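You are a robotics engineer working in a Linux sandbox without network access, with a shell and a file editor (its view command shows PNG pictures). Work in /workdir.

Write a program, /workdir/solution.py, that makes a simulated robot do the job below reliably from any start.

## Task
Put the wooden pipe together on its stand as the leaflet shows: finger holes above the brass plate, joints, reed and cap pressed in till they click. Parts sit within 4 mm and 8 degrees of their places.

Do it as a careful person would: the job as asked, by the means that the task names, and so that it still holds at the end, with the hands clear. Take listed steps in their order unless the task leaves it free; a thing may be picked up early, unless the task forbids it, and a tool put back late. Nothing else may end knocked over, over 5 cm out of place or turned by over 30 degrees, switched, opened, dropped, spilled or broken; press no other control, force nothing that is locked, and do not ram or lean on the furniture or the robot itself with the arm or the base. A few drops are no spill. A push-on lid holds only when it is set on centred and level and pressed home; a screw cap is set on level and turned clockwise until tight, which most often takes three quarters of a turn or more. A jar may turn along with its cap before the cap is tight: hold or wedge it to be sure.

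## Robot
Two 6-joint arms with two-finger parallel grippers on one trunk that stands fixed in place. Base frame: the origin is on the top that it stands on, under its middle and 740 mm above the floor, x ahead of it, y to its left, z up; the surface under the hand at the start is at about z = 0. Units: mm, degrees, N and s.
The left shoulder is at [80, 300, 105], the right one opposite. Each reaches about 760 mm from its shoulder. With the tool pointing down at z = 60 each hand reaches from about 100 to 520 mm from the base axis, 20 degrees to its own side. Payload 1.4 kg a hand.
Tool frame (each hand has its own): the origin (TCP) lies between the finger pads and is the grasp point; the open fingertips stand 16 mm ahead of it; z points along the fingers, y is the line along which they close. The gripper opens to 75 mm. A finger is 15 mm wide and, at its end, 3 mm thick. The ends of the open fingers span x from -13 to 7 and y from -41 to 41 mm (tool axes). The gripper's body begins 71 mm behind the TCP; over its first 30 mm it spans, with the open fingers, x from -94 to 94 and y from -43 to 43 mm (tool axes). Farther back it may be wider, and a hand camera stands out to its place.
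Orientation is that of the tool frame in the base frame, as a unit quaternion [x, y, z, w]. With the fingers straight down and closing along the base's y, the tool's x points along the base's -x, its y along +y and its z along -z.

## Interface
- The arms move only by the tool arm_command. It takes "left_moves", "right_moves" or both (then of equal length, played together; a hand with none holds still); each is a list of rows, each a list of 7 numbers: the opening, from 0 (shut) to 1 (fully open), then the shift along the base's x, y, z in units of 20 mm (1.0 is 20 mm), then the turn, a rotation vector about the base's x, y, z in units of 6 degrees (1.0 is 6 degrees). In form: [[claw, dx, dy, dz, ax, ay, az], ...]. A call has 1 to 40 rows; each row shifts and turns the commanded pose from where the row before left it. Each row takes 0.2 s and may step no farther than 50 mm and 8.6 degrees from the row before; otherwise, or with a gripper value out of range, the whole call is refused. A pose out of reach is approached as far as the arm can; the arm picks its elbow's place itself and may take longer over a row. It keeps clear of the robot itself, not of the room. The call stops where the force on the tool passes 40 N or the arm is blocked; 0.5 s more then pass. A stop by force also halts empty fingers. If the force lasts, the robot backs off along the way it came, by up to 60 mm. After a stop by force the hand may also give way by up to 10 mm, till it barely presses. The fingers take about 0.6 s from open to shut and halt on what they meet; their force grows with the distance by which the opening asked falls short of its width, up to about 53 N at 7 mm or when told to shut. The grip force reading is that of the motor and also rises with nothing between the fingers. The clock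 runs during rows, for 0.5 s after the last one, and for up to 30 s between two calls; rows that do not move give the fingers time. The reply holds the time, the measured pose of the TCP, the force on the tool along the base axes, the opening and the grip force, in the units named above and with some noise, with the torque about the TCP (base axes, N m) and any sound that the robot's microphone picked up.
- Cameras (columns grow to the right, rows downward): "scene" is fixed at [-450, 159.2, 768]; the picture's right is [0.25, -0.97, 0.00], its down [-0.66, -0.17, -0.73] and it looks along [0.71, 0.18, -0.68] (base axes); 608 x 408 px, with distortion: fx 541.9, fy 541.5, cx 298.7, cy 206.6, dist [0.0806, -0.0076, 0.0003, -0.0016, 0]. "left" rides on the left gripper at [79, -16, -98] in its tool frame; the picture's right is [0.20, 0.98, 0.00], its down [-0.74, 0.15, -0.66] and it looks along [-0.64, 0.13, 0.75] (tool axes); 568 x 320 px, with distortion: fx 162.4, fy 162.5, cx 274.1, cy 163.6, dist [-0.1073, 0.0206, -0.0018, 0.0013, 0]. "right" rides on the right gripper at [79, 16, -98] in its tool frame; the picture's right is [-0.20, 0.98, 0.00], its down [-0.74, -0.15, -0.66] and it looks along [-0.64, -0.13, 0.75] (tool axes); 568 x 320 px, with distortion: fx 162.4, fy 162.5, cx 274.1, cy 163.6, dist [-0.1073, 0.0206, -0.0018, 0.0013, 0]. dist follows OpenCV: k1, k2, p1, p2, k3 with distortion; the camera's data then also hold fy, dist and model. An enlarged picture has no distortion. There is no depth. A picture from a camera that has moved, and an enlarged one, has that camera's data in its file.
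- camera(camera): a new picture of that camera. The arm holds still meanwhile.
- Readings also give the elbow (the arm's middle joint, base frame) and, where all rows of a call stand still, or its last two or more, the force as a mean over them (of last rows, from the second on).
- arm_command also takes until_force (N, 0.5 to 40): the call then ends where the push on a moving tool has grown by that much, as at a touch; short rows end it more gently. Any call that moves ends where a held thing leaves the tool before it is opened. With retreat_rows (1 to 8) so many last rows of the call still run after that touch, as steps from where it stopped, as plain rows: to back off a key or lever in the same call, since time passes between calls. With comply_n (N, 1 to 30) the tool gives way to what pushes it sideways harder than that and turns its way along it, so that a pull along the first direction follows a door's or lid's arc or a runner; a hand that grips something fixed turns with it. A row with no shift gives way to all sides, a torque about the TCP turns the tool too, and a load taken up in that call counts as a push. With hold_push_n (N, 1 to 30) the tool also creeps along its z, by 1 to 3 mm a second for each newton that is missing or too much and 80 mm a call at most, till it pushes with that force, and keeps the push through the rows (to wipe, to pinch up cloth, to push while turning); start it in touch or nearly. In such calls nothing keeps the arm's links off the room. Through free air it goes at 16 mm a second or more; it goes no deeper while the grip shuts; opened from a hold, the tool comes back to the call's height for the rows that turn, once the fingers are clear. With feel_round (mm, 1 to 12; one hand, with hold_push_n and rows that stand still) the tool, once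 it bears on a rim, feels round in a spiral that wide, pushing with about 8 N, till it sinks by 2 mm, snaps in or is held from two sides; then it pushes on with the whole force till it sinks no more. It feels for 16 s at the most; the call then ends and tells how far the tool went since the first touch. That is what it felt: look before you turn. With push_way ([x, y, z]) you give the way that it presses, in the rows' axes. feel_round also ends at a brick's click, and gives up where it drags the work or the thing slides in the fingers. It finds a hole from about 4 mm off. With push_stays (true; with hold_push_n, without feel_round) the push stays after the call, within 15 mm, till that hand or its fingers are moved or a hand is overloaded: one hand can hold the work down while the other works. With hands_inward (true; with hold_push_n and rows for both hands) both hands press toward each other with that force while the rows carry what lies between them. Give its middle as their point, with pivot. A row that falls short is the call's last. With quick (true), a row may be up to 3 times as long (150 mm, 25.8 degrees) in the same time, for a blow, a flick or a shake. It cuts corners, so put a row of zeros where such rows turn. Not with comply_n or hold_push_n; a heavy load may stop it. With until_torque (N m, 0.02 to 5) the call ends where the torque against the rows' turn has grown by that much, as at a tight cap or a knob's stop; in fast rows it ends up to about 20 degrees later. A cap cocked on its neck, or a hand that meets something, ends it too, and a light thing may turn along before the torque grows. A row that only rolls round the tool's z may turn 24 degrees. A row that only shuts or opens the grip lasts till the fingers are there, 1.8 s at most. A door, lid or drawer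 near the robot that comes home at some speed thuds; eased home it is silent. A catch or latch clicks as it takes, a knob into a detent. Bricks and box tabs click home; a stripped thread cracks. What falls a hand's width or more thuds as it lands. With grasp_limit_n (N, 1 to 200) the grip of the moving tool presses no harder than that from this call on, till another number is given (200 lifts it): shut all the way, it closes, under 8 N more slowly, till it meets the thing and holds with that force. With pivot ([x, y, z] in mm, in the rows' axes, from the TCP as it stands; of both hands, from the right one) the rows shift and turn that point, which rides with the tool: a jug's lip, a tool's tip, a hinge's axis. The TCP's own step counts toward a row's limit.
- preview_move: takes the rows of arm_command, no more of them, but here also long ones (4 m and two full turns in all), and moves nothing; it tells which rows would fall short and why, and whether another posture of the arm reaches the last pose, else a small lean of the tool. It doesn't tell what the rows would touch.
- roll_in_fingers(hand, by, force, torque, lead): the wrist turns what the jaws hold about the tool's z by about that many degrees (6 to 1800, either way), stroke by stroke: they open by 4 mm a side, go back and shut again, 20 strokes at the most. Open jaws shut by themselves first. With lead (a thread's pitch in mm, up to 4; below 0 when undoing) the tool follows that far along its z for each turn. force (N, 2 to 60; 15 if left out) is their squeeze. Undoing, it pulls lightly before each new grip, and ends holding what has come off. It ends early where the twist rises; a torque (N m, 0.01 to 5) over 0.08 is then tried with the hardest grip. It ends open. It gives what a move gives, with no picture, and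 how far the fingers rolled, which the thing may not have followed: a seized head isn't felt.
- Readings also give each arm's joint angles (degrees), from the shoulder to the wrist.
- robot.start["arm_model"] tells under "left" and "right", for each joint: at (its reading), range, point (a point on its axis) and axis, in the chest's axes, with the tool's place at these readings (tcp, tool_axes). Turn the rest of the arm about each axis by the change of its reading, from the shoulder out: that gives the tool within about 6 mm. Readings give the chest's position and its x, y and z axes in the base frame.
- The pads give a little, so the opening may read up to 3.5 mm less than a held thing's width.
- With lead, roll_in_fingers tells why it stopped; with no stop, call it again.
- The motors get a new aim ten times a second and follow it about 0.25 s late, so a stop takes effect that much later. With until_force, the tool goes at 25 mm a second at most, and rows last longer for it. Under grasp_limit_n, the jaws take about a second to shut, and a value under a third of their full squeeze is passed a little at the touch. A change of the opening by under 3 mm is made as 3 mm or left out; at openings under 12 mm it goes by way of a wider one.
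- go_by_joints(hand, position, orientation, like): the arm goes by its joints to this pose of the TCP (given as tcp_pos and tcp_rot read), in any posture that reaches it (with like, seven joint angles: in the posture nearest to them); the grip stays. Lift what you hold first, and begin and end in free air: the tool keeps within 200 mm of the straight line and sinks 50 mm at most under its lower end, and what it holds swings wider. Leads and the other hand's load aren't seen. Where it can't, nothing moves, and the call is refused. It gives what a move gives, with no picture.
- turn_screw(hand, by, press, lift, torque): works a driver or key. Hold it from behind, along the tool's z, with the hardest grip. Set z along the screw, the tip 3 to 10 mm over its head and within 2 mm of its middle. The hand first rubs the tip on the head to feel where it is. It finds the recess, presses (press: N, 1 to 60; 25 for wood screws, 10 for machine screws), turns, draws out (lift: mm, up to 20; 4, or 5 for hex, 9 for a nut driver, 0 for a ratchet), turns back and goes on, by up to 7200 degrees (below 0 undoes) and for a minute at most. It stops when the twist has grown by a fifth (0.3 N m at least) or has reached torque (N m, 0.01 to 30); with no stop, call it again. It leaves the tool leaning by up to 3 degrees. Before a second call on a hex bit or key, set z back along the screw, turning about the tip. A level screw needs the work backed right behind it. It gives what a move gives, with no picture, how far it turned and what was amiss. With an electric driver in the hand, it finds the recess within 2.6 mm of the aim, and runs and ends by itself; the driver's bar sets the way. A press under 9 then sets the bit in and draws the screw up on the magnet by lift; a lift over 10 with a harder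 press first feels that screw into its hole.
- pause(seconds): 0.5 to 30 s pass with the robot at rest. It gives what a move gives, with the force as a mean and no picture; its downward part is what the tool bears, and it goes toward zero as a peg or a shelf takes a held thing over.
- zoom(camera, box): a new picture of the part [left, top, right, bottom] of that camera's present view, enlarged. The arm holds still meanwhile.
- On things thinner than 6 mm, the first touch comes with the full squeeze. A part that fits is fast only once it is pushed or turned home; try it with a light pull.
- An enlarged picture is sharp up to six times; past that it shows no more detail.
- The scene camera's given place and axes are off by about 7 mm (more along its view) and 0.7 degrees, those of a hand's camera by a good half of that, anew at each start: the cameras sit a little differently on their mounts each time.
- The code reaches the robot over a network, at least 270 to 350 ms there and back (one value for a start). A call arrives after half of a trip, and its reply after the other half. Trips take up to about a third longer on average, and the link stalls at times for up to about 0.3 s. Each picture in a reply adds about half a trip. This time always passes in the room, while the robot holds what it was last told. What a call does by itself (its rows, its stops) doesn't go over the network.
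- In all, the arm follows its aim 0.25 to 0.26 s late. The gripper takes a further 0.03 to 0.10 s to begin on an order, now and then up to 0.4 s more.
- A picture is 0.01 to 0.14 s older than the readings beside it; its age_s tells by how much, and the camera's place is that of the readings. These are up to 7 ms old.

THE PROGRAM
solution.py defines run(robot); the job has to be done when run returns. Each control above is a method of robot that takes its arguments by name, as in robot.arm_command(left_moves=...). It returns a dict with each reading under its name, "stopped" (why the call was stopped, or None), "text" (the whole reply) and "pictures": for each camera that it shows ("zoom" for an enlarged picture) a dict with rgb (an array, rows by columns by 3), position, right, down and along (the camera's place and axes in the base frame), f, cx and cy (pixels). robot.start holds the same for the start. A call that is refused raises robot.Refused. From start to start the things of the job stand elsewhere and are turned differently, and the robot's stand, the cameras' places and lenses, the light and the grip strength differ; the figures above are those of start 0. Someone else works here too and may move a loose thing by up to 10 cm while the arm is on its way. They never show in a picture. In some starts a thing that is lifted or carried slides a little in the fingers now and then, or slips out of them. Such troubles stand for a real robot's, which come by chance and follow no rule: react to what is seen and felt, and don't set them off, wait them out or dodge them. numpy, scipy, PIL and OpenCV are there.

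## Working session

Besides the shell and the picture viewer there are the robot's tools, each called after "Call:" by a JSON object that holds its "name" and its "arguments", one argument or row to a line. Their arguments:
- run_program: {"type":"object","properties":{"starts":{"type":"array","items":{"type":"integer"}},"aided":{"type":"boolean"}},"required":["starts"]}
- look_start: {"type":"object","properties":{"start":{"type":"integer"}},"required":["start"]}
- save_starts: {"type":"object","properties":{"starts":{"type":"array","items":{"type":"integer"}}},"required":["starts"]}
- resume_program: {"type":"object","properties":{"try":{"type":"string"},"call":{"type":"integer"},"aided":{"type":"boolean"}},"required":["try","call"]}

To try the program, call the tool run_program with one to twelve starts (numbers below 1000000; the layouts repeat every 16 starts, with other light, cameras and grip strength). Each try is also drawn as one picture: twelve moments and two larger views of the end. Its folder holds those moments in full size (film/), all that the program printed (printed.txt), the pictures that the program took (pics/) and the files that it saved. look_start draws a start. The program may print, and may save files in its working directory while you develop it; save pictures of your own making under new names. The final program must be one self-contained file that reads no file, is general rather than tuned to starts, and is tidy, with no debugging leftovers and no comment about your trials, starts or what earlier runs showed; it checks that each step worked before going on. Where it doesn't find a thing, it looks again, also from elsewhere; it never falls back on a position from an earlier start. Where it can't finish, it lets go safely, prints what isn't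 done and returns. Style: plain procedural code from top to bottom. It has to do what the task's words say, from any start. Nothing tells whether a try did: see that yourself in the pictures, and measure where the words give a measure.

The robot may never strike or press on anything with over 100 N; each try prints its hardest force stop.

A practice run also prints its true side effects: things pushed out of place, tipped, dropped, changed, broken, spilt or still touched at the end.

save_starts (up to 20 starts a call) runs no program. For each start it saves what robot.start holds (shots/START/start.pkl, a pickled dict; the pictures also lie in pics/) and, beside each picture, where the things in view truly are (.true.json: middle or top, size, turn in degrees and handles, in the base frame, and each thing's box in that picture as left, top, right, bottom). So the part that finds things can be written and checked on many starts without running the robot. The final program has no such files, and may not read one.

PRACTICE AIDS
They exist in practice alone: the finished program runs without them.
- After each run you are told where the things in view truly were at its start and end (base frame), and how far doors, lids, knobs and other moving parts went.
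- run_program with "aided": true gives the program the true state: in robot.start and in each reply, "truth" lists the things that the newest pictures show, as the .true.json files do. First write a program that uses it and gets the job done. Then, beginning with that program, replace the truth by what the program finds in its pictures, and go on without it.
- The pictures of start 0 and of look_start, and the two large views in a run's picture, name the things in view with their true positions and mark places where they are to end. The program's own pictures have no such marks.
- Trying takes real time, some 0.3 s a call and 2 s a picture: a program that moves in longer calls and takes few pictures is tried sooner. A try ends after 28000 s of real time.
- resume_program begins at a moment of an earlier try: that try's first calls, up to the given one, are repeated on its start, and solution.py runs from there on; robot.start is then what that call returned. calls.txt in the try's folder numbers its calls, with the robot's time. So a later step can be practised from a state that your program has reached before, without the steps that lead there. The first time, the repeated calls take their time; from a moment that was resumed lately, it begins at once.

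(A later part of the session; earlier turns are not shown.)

Call:
{"name": "run_program", "arguments": {
  "starts": [8,4,3,7],
  "aided": true
}}

```text
start 8: the program ran to its end; ended at 772 s after 516 calls; force stops 0; side effects: none; picture: runs/009_start8/film.png
truly, at the start (base frame, mm): pipe stand middle [299.0, -243.0, 34.0], turned 28.0 degrees; pipe bell middle [201.0, -113.0, 32.0], turned -172.0 degrees; wide ferrule middle [148.0, -184.0, 6.0], turned 116.0 degrees; narrow ferrule middle [355.0, -99.0, 6.0], turned -47.0 degrees; thick pipe joint middle [197.0, -354.0, 15.0], turned 101.0 degrees; slim pipe joint middle [379.0, -453.0, 61.0], turned -78.0 degrees; cane reed middle [422.0, -493.0, 33.0], turned -43.0 degrees; reed cap middle [313.0, -575.0, 12.0], turned 156.0 degrees; joint rack middle [379.0, -453.0, 12.0], turned -43.0 degrees; leaflet middle [560.0, -63.0, 133.0], turned -44.0 degrees
truly, at the end (base frame, mm): pipe stand middle [299.0, -243.0, 34.0], turned 28.0 degrees; pipe bell middle [299.0, -244.0, 56.0], turned 148.0 degrees; wide ferrule middle [299.0, -244.0, 82.0], turned 107.0 degrees; narrow ferrule middle [355.0, -99.0, 6.0], turned -47.0 degrees; thick pipe joint middle [171.0, -109.0, 14.0], turned -94.0 degrees; slim pipe joint middle [379.0, -453.0, 61.0], turned -78.0 degrees; cane reed middle [422.0, -493.0, 33.0], turned -43.0 degrees; reed cap middle [313.0, -575.0, 12.0], turned 156.0 degrees; leaflet middle [560.0, -63.0, 133.0], turned -44.0 degrees; joint rack middle [379.0, -453.0, 12.0], turned -43.0 degrees
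leafl 15.3/-0.5 t0 y-1|stand 5.5/0.0 t0 y-1|rack 2.8/-0.1 t0 y179|bell 6.7/0.1 t0|wide  MISSING|thick MISSING|narro 8.5/0.1 t0|slim  6.7/-0.5 t0|reed MISSING|cap MISSING
failed thick joint

start 4: the program ran to its end; ended at 635 s after 425 calls; force stops 0; side effects: none; picture: runs/009_start4/film.png
truly, at the start (base frame, mm): pipe stand middle [260.0, 452.0, 34.0], turned -48.0 degrees; pipe bell middle [394.0, 618.0, 32.0], turned -116.0 degrees; wide ferrule middle [495.0, 403.0, 6.0], turned 13.0 degrees; narrow ferrule middle [391.0, 466.0, 6.0], turned 112.0 degrees; thick pipe joint middle [302.0, 248.0, 15.0], turned 131.0 degrees; slim pipe joint middle [156.0, 201.0, 61.0], turned -134.0 degrees; cane reed middle [147.0, 144.0, 33.0], turned -99.0 degrees; reed cap middle [423.0, 351.0, 12.0], turned 85.0 degrees; joint rack middle [156.0, 201.0, 12.0], turned -99.0 degrees; leaflet middle [540.0, 73.0, 133.0], turned -125.0 degrees
truly, at the end (base frame, mm): pipe stand middle [260.0, 452.0, 34.0], turned -48.0 degrees; pipe bell middle [260.0, 452.0, 56.0], turned -88.0 degrees; wide ferrule middle [260.0, 452.0, 82.0], turned 69.0 degrees; narrow ferrule middle [261.0, 454.0, 172.0], turned 121.0 degrees; thick pipe joint middle [260.0, 453.0, 125.0], turned -48.0 degrees; slim pipe joint middle [156.0, 201.0, 61.0], turned -134.0 degrees; cane reed middle [147.0, 144.0, 33.0], turned -99.0 degrees; reed cap middle [423.0, 351.0, 12.0], turned 85.0 degrees; joint rack middle [156.0, 201.0, 12.0], turned -99.0 degrees; leaflet middle [540.0, 73.0, 133.0], turned -125.0 degrees
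leafl 3.4/-0.4 t0 y0|stand 0.5/0.4 t0 y-0|rack 0.3/0.0 t0 y180|bell 0.4/0.1 t0|wide  MISSING|thick 0.6/-0.2 t2|narro 0.4/-0.2 t0|slim  0.1/-0.5 t0|reed MISSING|cap 1.0/-0.1 t0
failed slim joint

start 3: the program ran to its end; ended at 1597 s after 1012 calls; force stops 0; side effects: none; picture: runs/009_start3/film.png
truly, at the start (base frame, mm): pipe stand middle [228.0, -342.0, 34.0], turned 116.0 degrees; pipe bell middle [317.0, -223.0, 32.0], turned 18.0 degrees; wide ferrule middle [65.0, -137.0, 6.0], turned -154.0 degrees; narrow ferrule middle [71.0, 48.0, 6.0], turned -19.0 degrees; thick pipe joint middle [372.0, -577.0, 15.0], turned -137.0 degrees; slim pipe joint middle [448.0, -406.0, 61.0], turned -43.0 degrees; cane reed middle [506.0, -414.0, 33.0], turned -8.0 degrees; reed cap middle [204.0, -181.0, 12.0], turned 30.0 degrees; leaflet middle [415.0, -14.0, 133.0], turned -34.0 degrees; joint rack middle [448.0, -406.0, 12.0], turned -8.0 degrees
truly, at the end (base frame, mm): pipe stand middle [259.0, -356.0, 34.0], turned 116.0 degrees; pipe bell middle [259.0, -356.0, 56.0], turned 30.0 degrees; wide ferrule middle [258.0, -357.0, 82.0], turned 168.0 degrees; narrow ferrule middle [259.0, -357.0, 172.0], turned -62.0 degrees; thick pipe joint middle [259.0, -357.0, 125.0], turned 169.0 degrees; slim pipe joint middle [260.0, -357.0, 215.0], turned 115.0 degrees; cane reed middle [261.0, -357.0, 277.0], turned -74.0 degrees; reed cap middle [204.0, -181.0, 12.0], turned 30.0 degrees; leaflet middle [415.0, -14.0, 133.0], turned -34.0 degrees; joint rack middle [451.0, -405.0, 12.0], turned -7.0 degrees
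leafl 1.2/-0.5 t0 y0|stand 0.8/0.5 t0 y0|rack 0.4/-0.1 t0 y-0|bell 0.6/-0.2 t0|wide  MISSING|thick 0.9/-0.2 t87|narro MISSING|slim  0.2/-0.6 t0|reed 0.9/-0.4 t0 y-1|cap 1.3/0.0 t1
failed reed

start 7: the program ran to its end; ended at 1061 s after 690 calls; force stops 0; side effects: none; picture: runs/009_start7/film.png
truly, at the start (base frame, mm): pipe stand middle [344.0, -194.0, 34.0], turned 119.0 degrees; pipe bell middle [287.0, -377.0, 32.0], turned -31.0 degrees; wide ferrule middle [134.0, -80.0, 6.0], turned -75.0 degrees; narrow ferrule middle [341.0, -525.0, 6.0], turned -126.0 degrees; thick pipe joint middle [189.0, -473.0, 15.0], turned 93.0 degrees; slim pipe joint middle [490.0, -494.0, 61.0], turned -93.0 degrees; cane reed middle [521.0, -543.0, 33.0], turned -58.0 degrees; reed cap middle [218.0, -261.0, 12.0], turned -92.0 degrees; joint rack middle [490.0, -494.0, 12.0], turned -58.0 degrees; leaflet middle [515.0, -68.0, 133.0], turned -46.0 degrees
truly, at the end (base frame, mm): pipe stand middle [344.0, -194.0, 34.0], turned 119.0 degrees; pipe bell middle [343.0, -195.0, 56.0], turned 0.0 degrees; wide ferrule middle [342.0, -194.0, 82.0], turned -124.0 degrees; narrow ferrule middle [343.0, -196.0, 173.0], turned -71.0 degrees; thick pipe joint middle [343.0, -195.0, 125.0], turned 122.0 degrees; slim pipe joint middle [343.0, -196.0, 227.0], turned 119.0 degrees; cane reed middle [520.0, -543.0, 33.0], turned -58.0 degrees; reed cap middle [218.0, -261.0, 12.0], turned -92.0 degrees; leaflet middle [515.0, -68.0, 133.0], turned -46.0 degrees; joint rack middle [489.0, -494.0, 12.0], turned -58.0 degrees
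leafl 3.6/-0.5 t0 y-1|stand 1.2/-0.2 t1 y-0|rack 1.0/-0.1 t0 y-0|bell 0.3/0.2 t0|wide  3.6/-0.0 t0|thick 5.0/0.1 t88|narro MISSING|slim  0.8/-0.6 t0|reed 1.1/-0.4 t0 y-180|cap 0.4/0.0 t0
failed slim joint
```

```bash
cd /workdir; ls; wc -l src/*.py; cat src/a_head.py src/b_shapes.py src/c_arm.py
```

```text
__pycache__
calib0.py
calib1.py
calib2.py
calib3.py
calib4.py
calib5.py
calib6.py
dev.py
ed.py
harness.py
kin.py
mont.py
pics
pipe.py
runs
shape.py
shape2.py
shape3.py
shots
show.py
solution.py
src
start0
stiff1.py
t_base.py
t_cal.py
t_col.py
t_d.py
t_det.py
t_h.py
t_k.py
t_lay.py
t_map.py
t_p.py
t_plan.py
t_r.py
t_sc.py
t_util.py
t_v1.py
t_v2.py
t_v3.py
tmp
vis.py
  102 src/a_head.py
  153 src/b_shapes.py
  121 src/c_arm.py
   88 src/d_outline.py
  144 src/e_picture.py
   77 src/f_estimate.py
  101 src/g_find.py
  102 src/h_paths.py
   88 src/i_moves.py
  153 src/j_look.py
  130 src/k_close.py
  124 src/l_grasp.py
  242 src/m_fit.py
   42 src/z_run.py
 1667 total
"""Put the wooden pipe together on its stand.

The things are found by their colours and outlines. Every outline that is seen
also refines a model of how the arm and the cameras differ from their readings,
and all moves are planned in that corrected frame (z = 0 is the table).
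Units: mm, degrees, N. Poses are 4 x 4 matrices; most helpers take stacks of them.
"""
from types import SimpleNamespace

import cv2
import numpy as np
from scipy.sparse.csgraph import dijkstra
from scipy.spatial import ConvexHull
from scipy.spatial.transform import Rotation

X, Y, Z = 0, 1, 2
UP = np.array([0.0, 0.0, 1.0])


# ---------------------------------------------------------------- geometry

def unit(v):
    return v / np.maximum(np.linalg.norm(v, axis=-1, keepdims=True), 1e-9)


def flip(matrix):
    return np.swapaxes(matrix, -1, -2)


def wrap(angle, period=360):
    return (angle + period / 2) % period - period / 2


def bearing(v):
    return np.degrees(np.arctan2(v[..., 1], v[..., 0]))


def pose(rotation, place):
    place = np.asarray(place, float)
    out = np.zeros(np.broadcast_shapes(rotation.shape[:-2], place.shape[:-1]) + (4, 4))
    out[..., :3, :3], out[..., :3, 3], out[..., 3, 3] = rotation, place, 1
    return out


def shift(x, y, z):
    return pose(np.eye(3), np.stack(np.broadcast_arrays(x, y, z), -1))


def turn(axis, angle):
    c, s = np.cos(np.radians(angle)), np.sin(np.radians(angle))
    i, j = (axis + 1) % 3, (axis + 2) % 3
    out = np.zeros(np.shape(angle) + (4, 4)) + np.eye(4)
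    out[..., i, i], out[..., i, j], out[..., j, i], out[..., j, j] = c, -s, s, c
    return out


def inverse(T):
    back = flip(T[..., :3, :3])
    return pose(back, -(back @ T[..., :3, 3:])[..., 0])


def carry(T, points):
    """Points of the frame T in its parent frame."""
    return np.asarray(points, float) @ flip(T[..., :3, :3]) + T[..., None, :3, 3]


def moved(T, twist):
    """T shifted by twist[:3] and turned about its own origin by twist[3:]."""
    twist = np.asarray(twist, float)
    spin = Rotation.from_rotvec(twist[..., 3:], degrees=True).as_matrix()
    return pose(spin @ T[..., :3, :3], T[..., :3, 3] + twist[..., :3])


def gap(T, start):
    """The twist that moves start to T."""
    spin = Rotation.from_matrix(T[..., :3, :3] @ flip(start[..., :3, :3])).as_rotvec(degrees=True)
    return np.concatenate([T[..., :3, 3] - start[..., :3, 3], spin], -1)


def lever(offset):
    """Maps a twist about a point to the same twist about that point plus offset."""
    out = np.zeros(offset.shape[:-1] + (6, 6)) + np.eye(6)
    out[..., :3, 3:] = np.radians(flip(np.cross(np.eye(3), offset[..., None, :])))
    return out


def axes_of(T):
    """Maps a twist in the axes of T to its parent's axes."""
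    out = np.zeros(T.shape[:-2] + (6, 6))
    out[..., :3, :3] = out[..., 3:, 3:] = T[..., :3, :3]
    return out


def grid(*values):
    return [a.ravel() for a in np.meshgrid(*values, indexing="ij")]


def ring(radius, height, count=12):
    angle = np.arange(count) * 2 * np.pi / count
    return np.c_[radius * np.cos(angle), radius * np.sin(angle), np.full(count, height)]


# ---------------------------------------------------------------- the things

def lathe(*profile):
    """A turned solid, from its (radius, height) profile, walked anticlockwise."""
    profile = np.array(profile, float)
    walls = ConvexHull(np.r_[profile, profile * [-1, 1]]).equations
    return {"profile": profile, "walls": walls[walls[:, 0] > -1e-6]}


def block(corners):
    """A convex solid. A ridge holds its two ends and the planes that meet in it."""
    hull = ConvexHull(np.array(corners, float))
    planes = hull.equations
    ridges = [np.r_[hull.points[np.delete(face, k)].ravel(), planes[i], planes[j]]
              for i, face in enumerate(hull.simplices) for k, j in enumerate(hull.neighbors[i])
              if j > i and planes[i, :3] @ planes[j, :3] < 0.9999]
    return {"planes": np.unique(planes.round(6), axis=0), "ridges": np.array(ridges)}


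def mirrored(*corners):
    return [(i * x, j * y, z) for x, y, z in corners for i in (1, -1) for j in (1, -1)]


def slab(x, y, height, bevel):
    levels = [(bevel, bevel, 0), (0, bevel, bevel), (bevel, 0, bevel)]
    levels += [(u, v, height - h) for u, v, h in levels]
    return block(mirrored(*[(x - u, y - v, h) for u, v, h in levels]))


def mark(*corners):
    """The border of a patch on a top face."""
    return {"border": np.array(corners + corners[:1], float)}


def stem(low, high, count=5):
    return np.linspace([0, 0, low], [0, 0, high], count)


def patch(xs, ys, z):
    return np.column_stack(grid(xs, ys, [z]))


def lying(middle, height, tilt=90):
    return shift(0, 0, height) @ turn(Y, tilt) @ shift(0, 0, -middle)


def frame_of(x, y, z):
    return np.array([(x * i, y * j, z) for i in (-1, -0.5, 0, 0.5, 1) for j in (-1, -0.5, 0, 0.5, 1)
                     if max(abs(i), abs(j)) == 1])


def shape(solids, paint, halo, rests):
    """paint: points that show a colour from any side; halo: points just outside;
    rests: the ways it can stand or lie over the origin."""
    corners = np.concatenate([
        np.concatenate([ring(r, h, 6) for r, h in solid["profile"] if r > 0]) if "profile" in solid
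        else np.linspace(solid["ridges"][:, :3], solid["ridges"][:, 3:6], 5).reshape(-1, 3)
        for solid in solids if "border" not in solid])
    middle = (corners.min(0) + corners.max(0)) / 2
    return SimpleNamespace(solids=solids, paint=paint, halo=halo, rests=rests, corners=corners, middle=middle,
                           size=np.linalg.norm(corners - middle, axis=1).max(), height=corners[:, 2].max(),
                           turned=all("profile" in solid for solid in solids))


def sleeve(radius, *heights):
    return np.concatenate([ring(radius, h, 6) for h in heights])


def on_board(us, vs, out=0):
    """Points of the leaflet's sloping board, across it and up it."""
    return carry(shift(0, -94.5, 0) @ turn(X, 60), patch(us, vs, out))


# Mean and spread of brightness, redness and yellowness, against the table's.
COLOURS = {
    "table": ((-0.1, 0, 0), (0.3, 0.04, 0.045)), "white": ((0.28, -0.14, -0.18), (0.25, 0.05, 0.06)),
    "stone": ((0, -0.16, -0.25), (0.25, 0.05, 0.06)), "brass": ((-0.4, 0.09, 0.62), (0.55, 0.13, 0.27)),
    "cherry": ((-0.05, 0.12, 0.15), (0.25, 0.05, 0.06)), "boxwood": ((-0.05, 0.02, 0.29), (0.45, 0.08, 0.13)),
    "steel": ((-0.2, -0.11, -0.13), (0.55, 0.06, 0.08)), "red": ((-0.6, 0.8, 0.1), (0.5, 0.3, 0.2)),
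    "green": ((-1.1, -0.45, 0.22), (0.5, 0.25, 0.15)), "cane": ((0.15, -0.05, 0.05), (0.3, 0.05, 0.07)),
    "black": ((-1.2, -0.1, -0.17), (0.45, 0.07, 0.1))}
STANDING = np.eye(4)
SHAPES = {
    "leaflet": shape(
        [block(np.r_[on_board([-211, 211], [0, 299]), on_board([-211, 211], [3, 299], -1.5)])],
        [("white", on_board([-195, -120, -40, 40, 120, 195], [12, 130, 255]))],
        np.r_[patch([-180, -90, 0, 90, 180], [-116], 0), on_board([-232, 232], [15, 50])], [STANDING]),
    "stand": shape(
        [slab(60, 60, 22, 1.9), lathe((0, 22), (8.2, 22), (8.2, 67), (6.2, 69), (0, 69)),
         mark((-35, -57, 22.5), (35, -57, 22.5), (35, -44, 22.5), (-35, -44, 22.5))],
        [("stone", np.r_[patch([-48, 48], [-48, 0, 48], 22), patch([-24, 24], [-24, 24, 48], 22)]),
         ("brass", patch([-22, 0, 22], [-50.5], 22))],
        frame_of(76, 76, 11), [STANDING]),
    "rack": shape(
        [slab(85, 28, 24, 1)],
        [("cherry", patch([-78, -32, 32, 78], [-18, 0, 18], 24))],
        np.r_[frame_of(100, 45, 12), patch([-98, 98], [-12, 12], 24)], [STANDING]),
    "bell": shape(
        [lathe((0, 0), (35.1, 0), (35.1, 2.3), (29.1, 8.9), (22.8, 15.4), (17.4, 26.1), (16.5, 36.3), (16.5, 45.7),
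               (16.7, 52), (13.2, 52), (13.2, 64), (10.3, 64), (10.3, 40), (0, 40))],
        [("boxwood", np.r_[ring(22, 8, 6), stem(15, 40, 3)])], np.r_[ring(45, 4), ring(27, 45, 6)],
        [STANDING, lying(32, 23.1, 109.5)]),
    "wide ferrule": shape(
        [lathe((14.15, 0), (17, 0), (17, 11.8), (14.15, 11.8))],
        [("steel", np.r_[ring(15.5, 11, 8), ring(15.5, 5, 8)])], ring(25, 6), [STANDING]),
    "thick joint": shape(
        [lathe((0, 0), (6.25, 0), (8.7, 2.9), (8.7, 17.4), (16, 17.4), (16, 20.8), (14.4, 26.4), (12.95, 86.5),
               (13.55, 95), (10.55, 95), (10.55, 107), (8.2, 107), (8.2, 80), (0, 80))],
        [("boxwood", stem(30, 98, 7)), ("red", stem(7, 9, 1))], sleeve(22, 20, 55, 90),
        [lying(53.5, 15, 91), STANDING]),
    "narrow ferrule": shape(
        [lathe((11.6, 0), (14.5, 0), (14.5, 11.8), (11.6, 11.8))],
        [("brass", np.r_[ring(13, 11, 8), ring(13, 5, 8)])], ring(22, 6), [STANDING]),
    "slim joint": shape(
        [lathe((0, 0), (4.5, 0), (6.7, 2.9), (6.7, 17.4), (13.5, 17.4), (13.5, 20.8), (12.2, 25.8), (11, 86.3),
               (11.7, 95), (8, 95), (8, 107), (4, 107), (4, 90), (0, 90))],
        [("boxwood", stem(30, 98, 7))], sleeve(20, 40, 65, 90), [shift(0, 0, 7), lying(53.5, 12.7, 91)]),
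    "reed": shape(
        [lathe((0, 0), (2.6, 0), (2.6, 13), (4.6, 13), (4.8, 20), (4, 26), (0, 26)),
         block(mirrored((3, 2.5, 26), (5.6, 1.2, 35), (6, 0.4, 43)))],
        [("green", stem(17, 21, 2)), ("cane", stem(34, 38, 1))], sleeve(13, 20, 36),
        [shift(0, 0, 11), lying(21.5, 4.8) @ turn(Z, 90)]),
    "cap": shape(
        [lathe((0, 45), (8.4, 45), (8.4, 1.1), (9.3, 0), (12.05, 0), (11.9, 47.5), (8.55, 53), (0, 53))],
        [("black", stem(8, 45))], np.r_[sleeve(20, 10, 43), stem(-14, 67, 2)], [lying(26.5, 12), STANDING]),
}
RACKED = ("slim joint", "reed")
# Turns after which a thing has nearly the same outline.
TWINS = {"stand": turn(Z, np.arange(0, 360, 90)), "reed": turn(Z, np.arange(0, 180, 30)),
         "cap": np.array([STANDING, shift(0, 0, 53) @ turn(X, 180)])}
# Radius and height of each finger hole. They face a joint's -y, as the plate does the stand's.
HOLES = {"thick joint": [(14.1, 40), (13.6, 60), (13.1, 79)], "slim joint": [(12, 34), (11.7, 50), (11.4, 66), (11.1, 81)]}


def step(on, seat, entry, clicks):
    """A part goes on another: it meets it at the height entry and is home at seat."""
    return SimpleNamespace(on=on, seat=seat, entry=entry, clicks=clicks)


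def hold(width, heights, pinch=(-2, 5), squeeze=60):
    """The fingers take a thing at one of the heights, where it has that width, with their point pinch (x, z)."""
    return SimpleNamespace(width=width, heights=heights, pinch=pinch, squeeze=squeeze)


STEPS = {
    "bell": step("stand", 24, 69, False), "wide ferrule": step("bell", 52, 64, False),
    "thick joint": step("bell", 46.6, 64, True), "narrow ferrule": step("thick joint", 95, 107, False),
    "slim joint": step("thick joint", 89.6, 107, True), "reed": step("slim joint", 94, 107, True),
    "cap": step("slim joint", 95, 137, True)}
HOLDS = {
    "stand": hold(16.4, [54]), "bell": hold(33, [42]), "wide ferrule": hold(34, [8], (1, 11.5), 30),
    "thick joint": hold(27, [42, 56, 70, 82]), "narrow ferrule": hold(29, [8], (1, 11.5), 30),
    "slim joint": hold(23, [42, 58, 74]), "reed": hold(9.5, [21], (1, 12.5), 30), "cap": hold(24, [24, 34])}
# ---------------------------------------------------------------- the arm

# Joints: yaw, shoulder, elbow, wrist pitch, wrist swing, roll.
LINKS = [((0, 0, 0), Z), ((20, 0, 0), Y), ((0, 0, 264), Y), ((-60, 0, 245), Y), ((-0.7, 0, 73.7), X), ((0, 0, 0), Z)]
HAND = (44.5, 0, 166.6)
LOW = np.array([-148, -88, 2, -88, -88, -118])
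HIGH = np.array([148, 118, 175, 88, 88, 118])
STIFFNESS = np.array([300, 300, 370, 11, 11, 11])  # N m per radian

# What is calibrated, with what to expect of it: joint offsets (6), shoulder gain and
# sag of three joints (4), then twists of the arm's base, the hand camera and the scene camera.
ERRORS, ERROR_SPREAD = np.array([
    (0, 0.7), (0.3, 0.6), (-0.9, 0.9), (0, 3), (0, 2), (0, 2.6), (0.45, 0.25), (0.18, 0.1), (0.17, 0.12), (0.58, 0.15),
    (0, 10), (0, 4), (-2.5, 3.5), (-0.2, 0.35), (-0.75, 0.4), (0, 0.05),
    *[(0, 3.5)] * 3, *[(0, 0.35)] * 3, *[(0, 7)] * 3, *[(0, 0.6)] * 3]).T
BENDS, BASE, MOUNT, SCENE = slice(0, 10), slice(10, 16), slice(16, 22), slice(22, 28)


def frames(joints, base):
    """The frames of the six links and of the tool."""
    out = [base]
    for j, (offset, axis) in enumerate(LINKS):
        out.append(out[-1] @ shift(*offset) @ turn(axis, joints[..., j]))
    return np.stack(out[1:] + [out[-1] @ shift(*HAND)], -3)


def solve_joints(tool, base):
    """Joint angles that give a tool pose; nan where it is too far away."""
    wrist = inverse(base) @ tool @ inverse(shift(*HAND))
    yaw = bearing(wrist[..., :3, 3])
    wrist = shift(-20, 0, 0) @ turn(Z, -yaw) @ wrist
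    pitch = np.degrees(np.arctan2(wrist[..., 0, 2], wrist[..., 2, 2])) % 360
    swing = -np.degrees(np.arcsin(np.clip(wrist[..., 1, 2], -1, 1)))
    roll = bearing((turn(X, -swing) @ turn(Y, -pitch) @ wrist)[..., 0])
    reach = wrist[..., :3, 3] - turn(Y, pitch)[..., :3, :3] @ LINKS[4][0]
    upper, fore = LINKS[2][0][2], np.hypot(60, 245)
    cosine = ((reach ** 2).sum(-1) - upper ** 2 - fore ** 2) / (2 * upper * fore)
    bend = np.arccos(np.where(np.abs(cosine) < 1, cosine, np.nan))
    shoulder = np.degrees(np.arctan2(reach[..., 0], reach[..., 2])
                          - np.arctan2(fore * np.sin(bend), upper + fore * np.cos(bend)))
    elbow = np.degrees(bend + np.arctan2(60, 245))
    return np.stack([yaw, shoulder, elbow, pitch - shoulder - elbow, swing, roll], -1)


def leeway(joints):
    """Degrees to the nearest joint limit."""
    return np.nan_to_num(np.minimum(joints - LOW, HIGH - joints).min(-1), nan=-99)


def joint_twists(chain, point):
    """How a degree of each joint moves the hand about a point (one column for each joint)."""
    axes = np.stack([chain[..., j, :3, axis] for j, (_, axis) in enumerate(LINKS)], -2)
    arms = point[..., None, :] - chain[..., :6, :3, 3]
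    return flip(np.concatenate([np.radians(np.cross(axes, arms)), axes], -1))


def bend_terms(joints):
    """Maps the calibration's first ten values to the error of each joint."""
    chain = frames(joints, np.eye(4))
    elbow, wrist, swing = (chain[..., j, :3, 3] for j in (2, 3, 4))
    weights = [(1.0, (elbow + wrist) / 2), (0.45, (wrist + swing) / 2), (0.9, swing + 50 * chain[..., 5, :3, 2])]
    terms = np.zeros(joints.shape + (10,)) + np.eye(6, 10)
    terms[..., 1, 6] = np.radians(joints[..., 1] + 10)
    for k, j in enumerate((2, 3, 4)):
        moment = sum(np.cross(at - chain[..., j, :3, 3], -mass * UP) for mass, at in weights[k:])
        terms[..., j, 7 + k] = (moment * chain[..., j, :3, LINKS[j][1]]).sum(-1) / 100
    return terms


def true_frames(w, joints):
    return frames(joints + bend_terms(joints) @ w.errors[BENDS], moved(w.base, w.errors[BASE]))


def true_tool(w, joints):
    return true_frames(w, joints)[..., -1, :, :]


def joints_for(w, tool):
    """The joint readings at which the tool truly has this pose."""
    true = joints = solve_joints(tool, moved(w.base, w.errors[BASE]))
    for _ in range(2):
        joints = true - bend_terms(joints) @ w.errors[BENDS]
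    return joints


def aim(azimuth, tilt):
    """The tool leaning from straight down toward an azimuth, with the fingers closing level."""
    return turn(Z, azimuth) @ turn(Y, 180 - tilt)


def beads(start, end, count):
    return np.linspace(start, end, count)


# The robot as balls (x, y, z, radius): one finger when shut, the gripper, and the links.
FINGER = np.concatenate([beads((7 - r, r, z, r), (x + r, r, z, r), count) for x, z, r, count in (
    (-9, 13.5, 2.5, 3), (-12, 8, 3, 3), (-17, 1, 4, 3), (-23, -8, 5.5, 3), (-33, -19, 7.5, 3),
    (-46, -32, 10.5, 3), (-66, -45, 14, 3), (-96, -62, 18, 4))])
GRIPPER = np.r_[
    np.c_[patch([-80, -46, -12], [-24, 24], -90), np.full(6, 22)],
    beads((-44.5, 0, -110, 34), (-44.5, 0, -170, 38), 3), beads((0, 0, -120, 8), (60, 0, -108, 8), 5)]
FOREARM = np.r_[beads((0, 0, 0, 48), (-60, 0, 60, 40), 2), beads((-60, 0, 105, 32), (-60, 0, 245, 38), 4)]
UPPER_ARM = beads((0, 0, 0, 45), (0, 0, 220, 38), 6)
WRIST = np.array([(0, 0, 35, 38), (0, 0, 74, 42), (-35, 0, 74, 40)])


def placed(T, balls):
    centres = carry(T, balls[:, :3])
    return np.concatenate([centres, np.broadcast_to(balls[:, 3:], centres.shape[:-1] + (1,))], -1)


def finger_balls(opening):
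    finger = FINGER + [0, opening / 2, 0, 0]
    return np.r_[finger, finger * [1, -1, 1, 1]]


def body_balls(w, chain):
    """Gripper, camera, wrist, forearm and upper arm."""
    gripper = np.r_[GRIPPER, [[*w.mount[:3, 3] + [6, 0, -7], 21]]]
    parts = ((6, gripper), (3, WRIST), (2, FOREARM), (1, UPPER_ARM))
    return np.concatenate([placed(chain[..., j, :, :], balls) for j, balls in parts], -2)
```

```bash
cd /workdir; cat src/d_outline.py src/e_picture.py src/f_estimate.py
```

```text
# ---------------------------------------------------------------- outlines

def behind_lathe(profile, points, eye):
    ray = eye - points
    length = np.linalg.norm(ray, axis=1, keepdims=True)
    ray = ray / length
    (r, h), (dr, dh) = profile.T, (np.roll(profile, -1, 0) - profile).T
    dh = np.where(np.abs(dh) < 1e-3, 1e-3, dh)
    start, rate = (points[:, 2:] - h) / dh, ray[:, 2:] / dh
    radius, growth = r + dr * start, dr * rate
    a = (ray[:, :2] ** 2).sum(1, keepdims=True) - growth ** 2
    b = (ray[:, :2] * points[:, :2]).sum(1, keepdims=True) - radius * growth
    square = b * b - a * ((points[:, :2] ** 2).sum(1, keepdims=True) - radius ** 2)
    t = (np.multiply.outer([1, -1], np.sqrt(np.abs(square))) - b) / np.where(np.abs(a) < 1e-12, 1e-12, a)
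    return ((square > 0) & (t > 1.5) & (t < length) & (np.abs(start + rate * t - 0.5) <= 0.5)).any((0, 2))


def behind_block(planes, points, eye):
    rate = unit(eye - points) @ planes[:, :3].T
    t = -(points @ planes[:, :3].T + planes[:, 3]) / np.where(np.abs(rate) < 1e-9, 1e-9, rate)
    enter, leave = np.where(rate < 0, t, -1e9).max(1), np.where(rate >= 0, t, 1e9).min(1)
    return (leave > np.maximum(enter, 0) + 0.7) & (enter < np.linalg.norm(eye - points, axis=1))


def behind_solids(solids, points, eye):
    hidden = np.zeros(len(points), bool)
    for solid in solids:
        if "profile" in solid:
            hidden |= behind_lathe(solid["profile"], points, eye)
        elif "planes" in solid:
            hidden |= behind_block(solid["planes"], points, eye)
    return hidden


def behind_balls(balls, points, eye):
    """For each point and ball, whether the ball hides the point."""
    offset, ray = balls[:, :3] - eye, points - eye
    along = np.clip(ray @ offset.T / (ray ** 2).sum(1, keepdims=True), 0, 1)
    return ((along[..., None] * ray[:, None] - offset) ** 2).sum(2) < balls[:, 3] ** 2


def dotted(starts, ends, step):
    """Points along straight lines, with their directions."""
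    counts = np.maximum(1, (np.linalg.norm(ends - starts, axis=1) / step).astype(int))
    line = np.repeat(np.arange(len(counts)), counts)
    share = (np.arange(counts.sum()) - (np.cumsum(counts) - counts)[line] + 0.5) / counts[line]
    return starts[line] + (ends - starts)[line] * share[:, None], unit(ends - starts)[line]


def lathe_edges(profile, eye, step):
    following = np.roll(profile, -1, 0)
    normals = unit(following - profile)[:, ::-1] * [1, -1]
    distance, facing = np.hypot(*eye[:2]) + 1e-6, np.arctan2(eye[1], eye[0])
    edges = []
    for (r, h), (r2, h2), normal, before in zip(profile, following, normals, np.roll(normals, 1, 0)):
        cosine = (r - normal[1] / normal[0] * (eye[2] - h)) / distance if normal[0] > 0.05 else 1
        if abs(cosine) < 1:
            angle = facing + np.arccos(cosine) * np.array([1, -1])
            out = np.c_[np.cos(angle), np.sin(angle), [0, 0]]
            edges.append(dotted(out * r + UP * h, out * r2 + UP * h2, step))
        if r > 0:
            rim = ring(r, h, max(8, int(2 * np.pi * r / step)))
            view = np.c_[rim[:, :2] @ eye[:2] / r - r, eye[2] - rim[:, 2]]
            first, second = view @ before > 0, view @ normal > 0
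            convex = before[0] * normal[1] > before[1] * normal[0]
            keep = (first & second & (before @ normal < 0.75)) | ((first ^ second) & convex)
            edges.append((rim[keep], np.cross(UP, rim[keep]) / r))
    return edges


def outline(name, eye, step):
    """Points on the edges of a thing that show from eye (in its frame), and the edges' directions."""
    edges = []
    for solid in SHAPES[name].solids:
        if "profile" in solid:
            edges += lathe_edges(solid["profile"], eye, step)
        elif "border" in solid:
            if unit(eye - solid["border"][0])[2] > 0.2:
                edges.append(dotted(solid["border"][:-1], solid["border"][1:], step))
        else:
            ridges = solid["ridges"]
            first, second = ridges[:, 6:10] @ [*eye, 1] > 0, ridges[:, 10:] @ [*eye, 1] > 0
            sharp = (ridges[:, 6:9] * ridges[:, 10:13]).sum(1) < 0.5
            ridges = ridges[(first ^ second) | (first & second & sharp)]
            edges.append(dotted(ridges[:, :3], ridges[:, 3:6], step))
    points, directions = (np.concatenate(part) for part in zip(*edges))
    shown = ~behind_solids(SHAPES[name].solids, points, eye)
    return points[shown], directions[shown]
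# ---------------------------------------------------------------- pictures

TONES = np.array([[1 / 3, 1 / 3, 1 / 3], [1.2, -1.2, 0], [0.6, 0.6, -1.2]], np.float32)


def read_picture(w, raw, by_hand):
    """An undistorted picture with its edge maps and the posture it was taken in."""
    axes = np.array([raw["right"], raw["down"], raw["along"]]).T
    given = pose(Rotation.from_matrix(axes).as_matrix(), raw["position"])
    joints = solve_joints(given @ inverse(w.mount), w.base) if by_hand else w.joints
    tones = cv2.GaussianBlur(raw["rgb"].astype(np.float32) @ TONES.T, (0, 0), 0.8)
    dx, dy = cv2.Sobel(tones, -1, 1, 0) / 8, cv2.Sobel(tones, -1, 0, 1) / 8
    grain = np.dstack([(dx * dx - dy * dy).sum(2), (2 * dx * dy).sum(2)])
    grain /= np.linalg.norm(grain, axis=2, keepdims=True) + 40
    return SimpleNamespace(rgb=raw["rgb"], tones=tones, grain=cv2.GaussianBlur(grain, (0, 0), 1.2), focal=raw["f"],
                           centre=np.array([raw["cx"], raw["cy"]]), by_hand=by_hand, joints=joints,
                           opening=w.opening, colours=None)


def camera_of(w, joints, by_hand=True):
    by_hand = np.asarray(by_hand)[..., None, None]
    return np.where(by_hand, true_tool(w, joints) @ moved(w.mount, w.errors[MOUNT]), moved(w.scene, w.errors[SCENE]))


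def pixels(pic, points):
    """Where points of the camera's frame show."""
    return points[..., :2] / np.maximum(points[..., 2:], 1e-3) * pic.focal + pic.centre


def within(pic, uv, border=3):
    return ((uv > border) & (uv < np.array(pic.rgb.shape[1::-1]) - 1 - border)).all(-1)


def sample(image, uv):
    flat = np.clip(uv, -1e4, 1e4).reshape(-1, 2).astype(np.float32)
    rows = np.resize(flat, (len(flat) // 1024 + 1, 1024, 2))
    values = cv2.remap(image, rows, None, cv2.INTER_LINEAR).reshape(rows.shape[0] * 1024, -1)
    return values[:len(flat)].reshape(uv.shape[:-1] + image.shape[2:])


def in_sight(w, name, points, eye, joints, opening):
    """Which points of a thing are hidden neither by the robot nor by other things."""
    balls = robot_balls(w, joints, opening)
    hidden = behind_balls(balls[np.linalg.norm(balls[:, :3] - eye, axis=1) > balls[:, 3] + 15], points, eye).any(1)
    for other in w.things:
        T, form = place_of(w, other), SHAPES[other]
        if other != name and behind_balls(np.c_[carry(T, [form.middle]), form.size], points, eye).any():
            hidden |= behind_solids(form.solids, carry(inverse(T), points), carry(inverse(T), [eye])[0])
    return ~hidden


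def robot_balls(w, joints, opening):
    chain = true_frames(w, joints)
    return np.r_[placed(chain[-1], finger_balls(opening)), body_balls(w, chain), w.idle] + [0, 0, 0, 1.5]


def shown_edges(w, pic, name, seen):
    """The outline of a thing whose pose in the camera's frame is seen, and the share of it that shows."""
    camera = camera_of(w, pic.joints, pic.by_hand)
    step = max(3 * np.linalg.norm(seen[:3, 3]) / pic.focal, SHAPES[name].size / 30)
    points, directions = outline(name, inverse(seen)[:3, 3], step)
    keep = within(pic, pixels(pic, carry(seen, points)))
    keep[keep] = in_sight(w, name, carry(camera @ seen, points[keep]), camera[:3, 3], pic.joints, pic.opening)
    return points[keep], directions[keep], keep.sum() / max(len(keep), 1)


def edges_in_picture(pic, seen, points, directions):
    """Pixels and normals of edge points."""
    uv = pixels(pic, carry(seen, points))
    return uv, unit(pixels(pic, carry(seen, points + 0.05 * directions)) - uv)[..., ::-1] * [1, -1]


def grain_match(pic, uv, normals):
    """How well the picture's edges run along an outline."""
    doubled = np.stack([normals[..., 0] ** 2 - normals[..., 1] ** 2, 2 * normals.prod(-1)], -1)
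    return (sample(pic.grain, uv) * doubled).sum(-1).mean(-1)


def nearest_edges(pic, uv, normals, reach):
    """The offset along each normal to the likeliest edge, and a weight for it."""
    steps = np.arange(-reach - 2, reach + 3)
    line = uv[:, None] + normals[:, None] * steps[:, None]
    aside = normals[:, None, ::-1] * [1.5, -1.5]
    tones = sample(pic.tones, np.array([line - aside, line, line + aside])).mean(0)
    slope = np.linalg.norm(tones[:, 2:] - tones[:, :-2], axis=2) / 2
    here, steps = slope[:, 1:-1], steps[2:-2]
    merit = (here >= slope[:, :-2]) * (here >= slope[:, 2:]) * here / (here + 12) * np.exp(-(steps / reach) ** 2)
    best, row = merit.argmax(1), np.arange(len(uv))
    a, b, c = (slope[row, best + k] for k in range(3))
    offsets = steps[best] + np.clip(0.5 * (a - c) / np.minimum(a - 2 * b + c, -1e-6), -0.5, 0.5)
    return offsets, (merit[row, best] > 0) * within(pic, uv) * b * b / (b * b + 16)


def slide(pic, seen, uv, normals, reach):
    """Swings a pose about the camera to where its outline matches best."""
    steps = np.arange(-(reach // 2), reach // 2 + 1) * 2.0
    shifts = np.column_stack(grid(steps, steps))
    every = len(uv) // 120 + 1
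    merit = grain_match(pic, uv[::every] + shifts[:, None], normals[::every])
    best = shifts[np.argmax(merit * (1 - 0.15 * (shifts ** 2).sum(1) / reach ** 2))]
    rays = unit(np.c_[(uv.mean(0) + [[0, 0], best] - pic.centre) / pic.focal, [1, 1]])
    return pose(Rotation.from_rotvec(np.cross(*rays)).as_matrix(), [0, 0, 0]) @ seen


def fit_outline(w, pic, name, expected, spread, farthest=60):
    """Fits a thing's outline, from its expected pose in the camera's frame and that pose's covariance."""
    seen, form = expected, SHAPES[name]
    points, directions, share = shown_edges(w, pic, name, seen)
    if len(points) < 14:
        return None
    middle = carry(seen, points).mean(0)
    about_middle = lever(middle - seen[:3, 3])
    swim = np.r_[np.eye(2), [-middle[:2] / middle[2]]].T @ about_middle[:3] * pic.focal / middle[2]
    reach = int(min(3 * np.sqrt(np.linalg.eigvalsh(swim @ spread @ swim.T)[-1]), farthest))
    if reach > 5:
        seen = slide(pic, seen, *edges_in_picture(pic, seen, points, directions), reach)
    prior = np.linalg.inv(spread)
    for k, reach in enumerate([8, 8, 6] * (reach > 10) + [5, 4, 3, 3, 2, 2, 2]):
        if k % 3 == 1:
            points, directions, share = shown_edges(w, pic, name, seen)
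            if len(points) < 14:
                return None
        uv, normals = edges_in_picture(pic, seen, points, directions)
        offsets, weights = nearest_edges(pic, uv, normals, reach)
        at = carry(seen, points)
        slopes = np.c_[normals, -(normals * at[:, :2]).sum(1) / at[:, 2]] * pic.focal / at[:, 2:]
        slopes = np.c_[slopes, np.radians(np.cross(at - seen[:3, 3], slopes))]
        step, pull = np.zeros(6), prior @ gap(expected, seen)
        for _ in range(3):
            trust = weights / (1 + ((offsets - slopes @ step) / (0.35 * reach)) ** 2) / reach
            information = slopes.T @ (slopes * trust[:, None])
            step = np.linalg.solve(information + prior, slopes.T @ (trust * offsets) + pull)
        before, seen = seen, moved(seen, step)
    middle, distance = at.mean(0), np.linalg.norm(at.mean(0))
    depth = unit(middle) * distance * (0.004 + 0.3 / np.linalg.norm(uv.std(0)))
    floor = np.diag([(0.1 + 0.001 * distance) ** 2] * 3 + [0.4 ** 2] * 3) * (50 if form.size > 200 else 1)
    floor[:3, :3] += np.outer(depth, depth)
    back = lever(before[:3, 3] - middle)
    information += 1e-4 * np.eye(6)
    return SimpleNamespace(
        seen=seen, about=before, offset=np.linalg.solve(information, slopes.T @ (trust * offsets)),
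        information=np.linalg.inv(np.linalg.inv(information) + back @ floor @ back.T), share=share, count=len(uv),
        score=np.mean(weights * (np.abs(offsets - slopes @ step) < 1)), grain=grain_match(pic, uv, normals),
        joints=pic.joints, by_hand=pic.by_hand)
# ---------------------------------------------------------------- where everything is

def new_spot(name, T, slack, held=False):
    """An estimate of a thing's pose, unsure by slack; a held thing's pose is in the tool's frame."""
    arm = lever(-T[:3, :3] @ SHAPES[name].middle)
    spin = np.r_[0, 0, 0, T[:3, 2]] * SHAPES[name].turned  # an outline tells nothing of this turn
    root = arm @ (np.eye(6) - np.outer(spin, spin)) @ np.diag(slack)
    spread = root @ root.T + 0.1 * np.outer(spin, spin)
    return SimpleNamespace(pose=T, guess=T, slack=slack, spread=spread, prior=np.linalg.inv(spread), held=held,
                           coupling=np.zeros((6, len(ERRORS))), views=0)


def note(w, name, T, slack, held=False):
    """Starts a fresh estimate of a thing's pose."""
    w.spots.append(new_spot(name, T, slack, held))
    w.things[name] = len(w.spots) - 1


def spot_of(w, name):
    return w.spots[w.things[name]]


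def place_of(w, name):
    spot = spot_of(w, name)
    return true_tool(w, w.joints) @ spot.pose if spot.held else spot.pose


def predict(w, joints, by_hand, poses, held):
    """Poses in the camera's frame, with their slopes by the calibration and by the poses themselves."""
    chain, camera = true_frames(w, joints), camera_of(w, joints, by_hand)
    by_hand, held = (np.asarray(flag, float)[..., None, None] for flag in (by_hand, held))
    tool = chain[..., -1, :, :]
    thing = np.where(held, tool @ poses, poses)
    at = thing[..., :3, 3]
    by_arm = np.concatenate([joint_twists(chain, at) @ bend_terms(joints), lever(at - w.base[:3, 3])], -1)
    by_camera = lever(at - camera[..., :3, 3])
    slopes = [by_arm * (held - by_hand), -by_hand * by_camera @ axes_of(tool), (by_hand - 1) * by_camera]
    to_camera = flip(axes_of(camera))
    return (inverse(camera) @ thing, to_camera @ np.concatenate(slopes, -1),
            to_camera @ np.where(held, axes_of(tool), np.eye(6)))


def expect(w, pic, spot):
    """A thing's pose in the camera's frame, and its covariance."""
    seen, by_errors, by_pose = predict(w, pic.joints, pic.by_hand, spot.pose, spot.held)
    by_errors = by_errors - by_pose @ spot.coupling
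    spread = by_errors @ w.spread @ by_errors.T + by_pose @ spot.spread @ by_pose.T
    return seen, spread + np.diag([0.5] * 3 + [0.4] * 3) ** 2


def adjust(w):
    """Robust least squares over all sightings, for the calibration and all poses."""
    if not w.sightings:
        return
    index, joints, by_hand, about, offset, information = (
        np.array([getattr(s, key) for s in w.sightings])
        for key in ("spot", "joints", "by_hand", "about", "offset", "information"))
    poses, guesses, priors, held = (
        np.array([getattr(s, key) for s in w.spots]) for key in ("pose", "guess", "prior", "held"))
    count = len(ERRORS)
    for tolerance in (1000, 60, 15, 15):
        seen, by_errors, by_pose = predict(w, joints, by_hand, poses[index], held[index])
        miss = (offset - gap(seen, about))[..., None]
        slopes = np.concatenate([by_errors, by_pose, miss], -1)
        sums = np.zeros((len(poses), count + 7, count + 7))
        np.add.at(sums, index, flip(slopes) @ (information / (1 + flip(miss) @ information @ miss / tolerance)) @ slopes)
        own = np.linalg.inv(sums[:, count:-1, count:-1] + priors)
        coupling = own @ sums[:, count:-1, :count]
        pull = sums[:, count:-1, -1:] + priors @ gap(guesses, poses)[..., None]
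        shared = (sums[:, :count, :count] - sums[:, :count, count:-1] @ coupling).sum(0)
        w.spread = np.linalg.inv(shared + np.diag(ERROR_SPREAD ** -2.0))
        step = w.spread @ ((sums[:, :count, -1:] - flip(coupling) @ pull).sum(0)[:, 0]
                           + (ERRORS - w.errors) / ERROR_SPREAD ** 2)
        w.errors = w.errors + step
        poses = moved(poses, (own @ pull)[..., 0] - coupling @ step)
    for spot, *values in zip(w.spots, poses, own, coupling):
        spot.pose, spot.spread, spot.coupling = values
```

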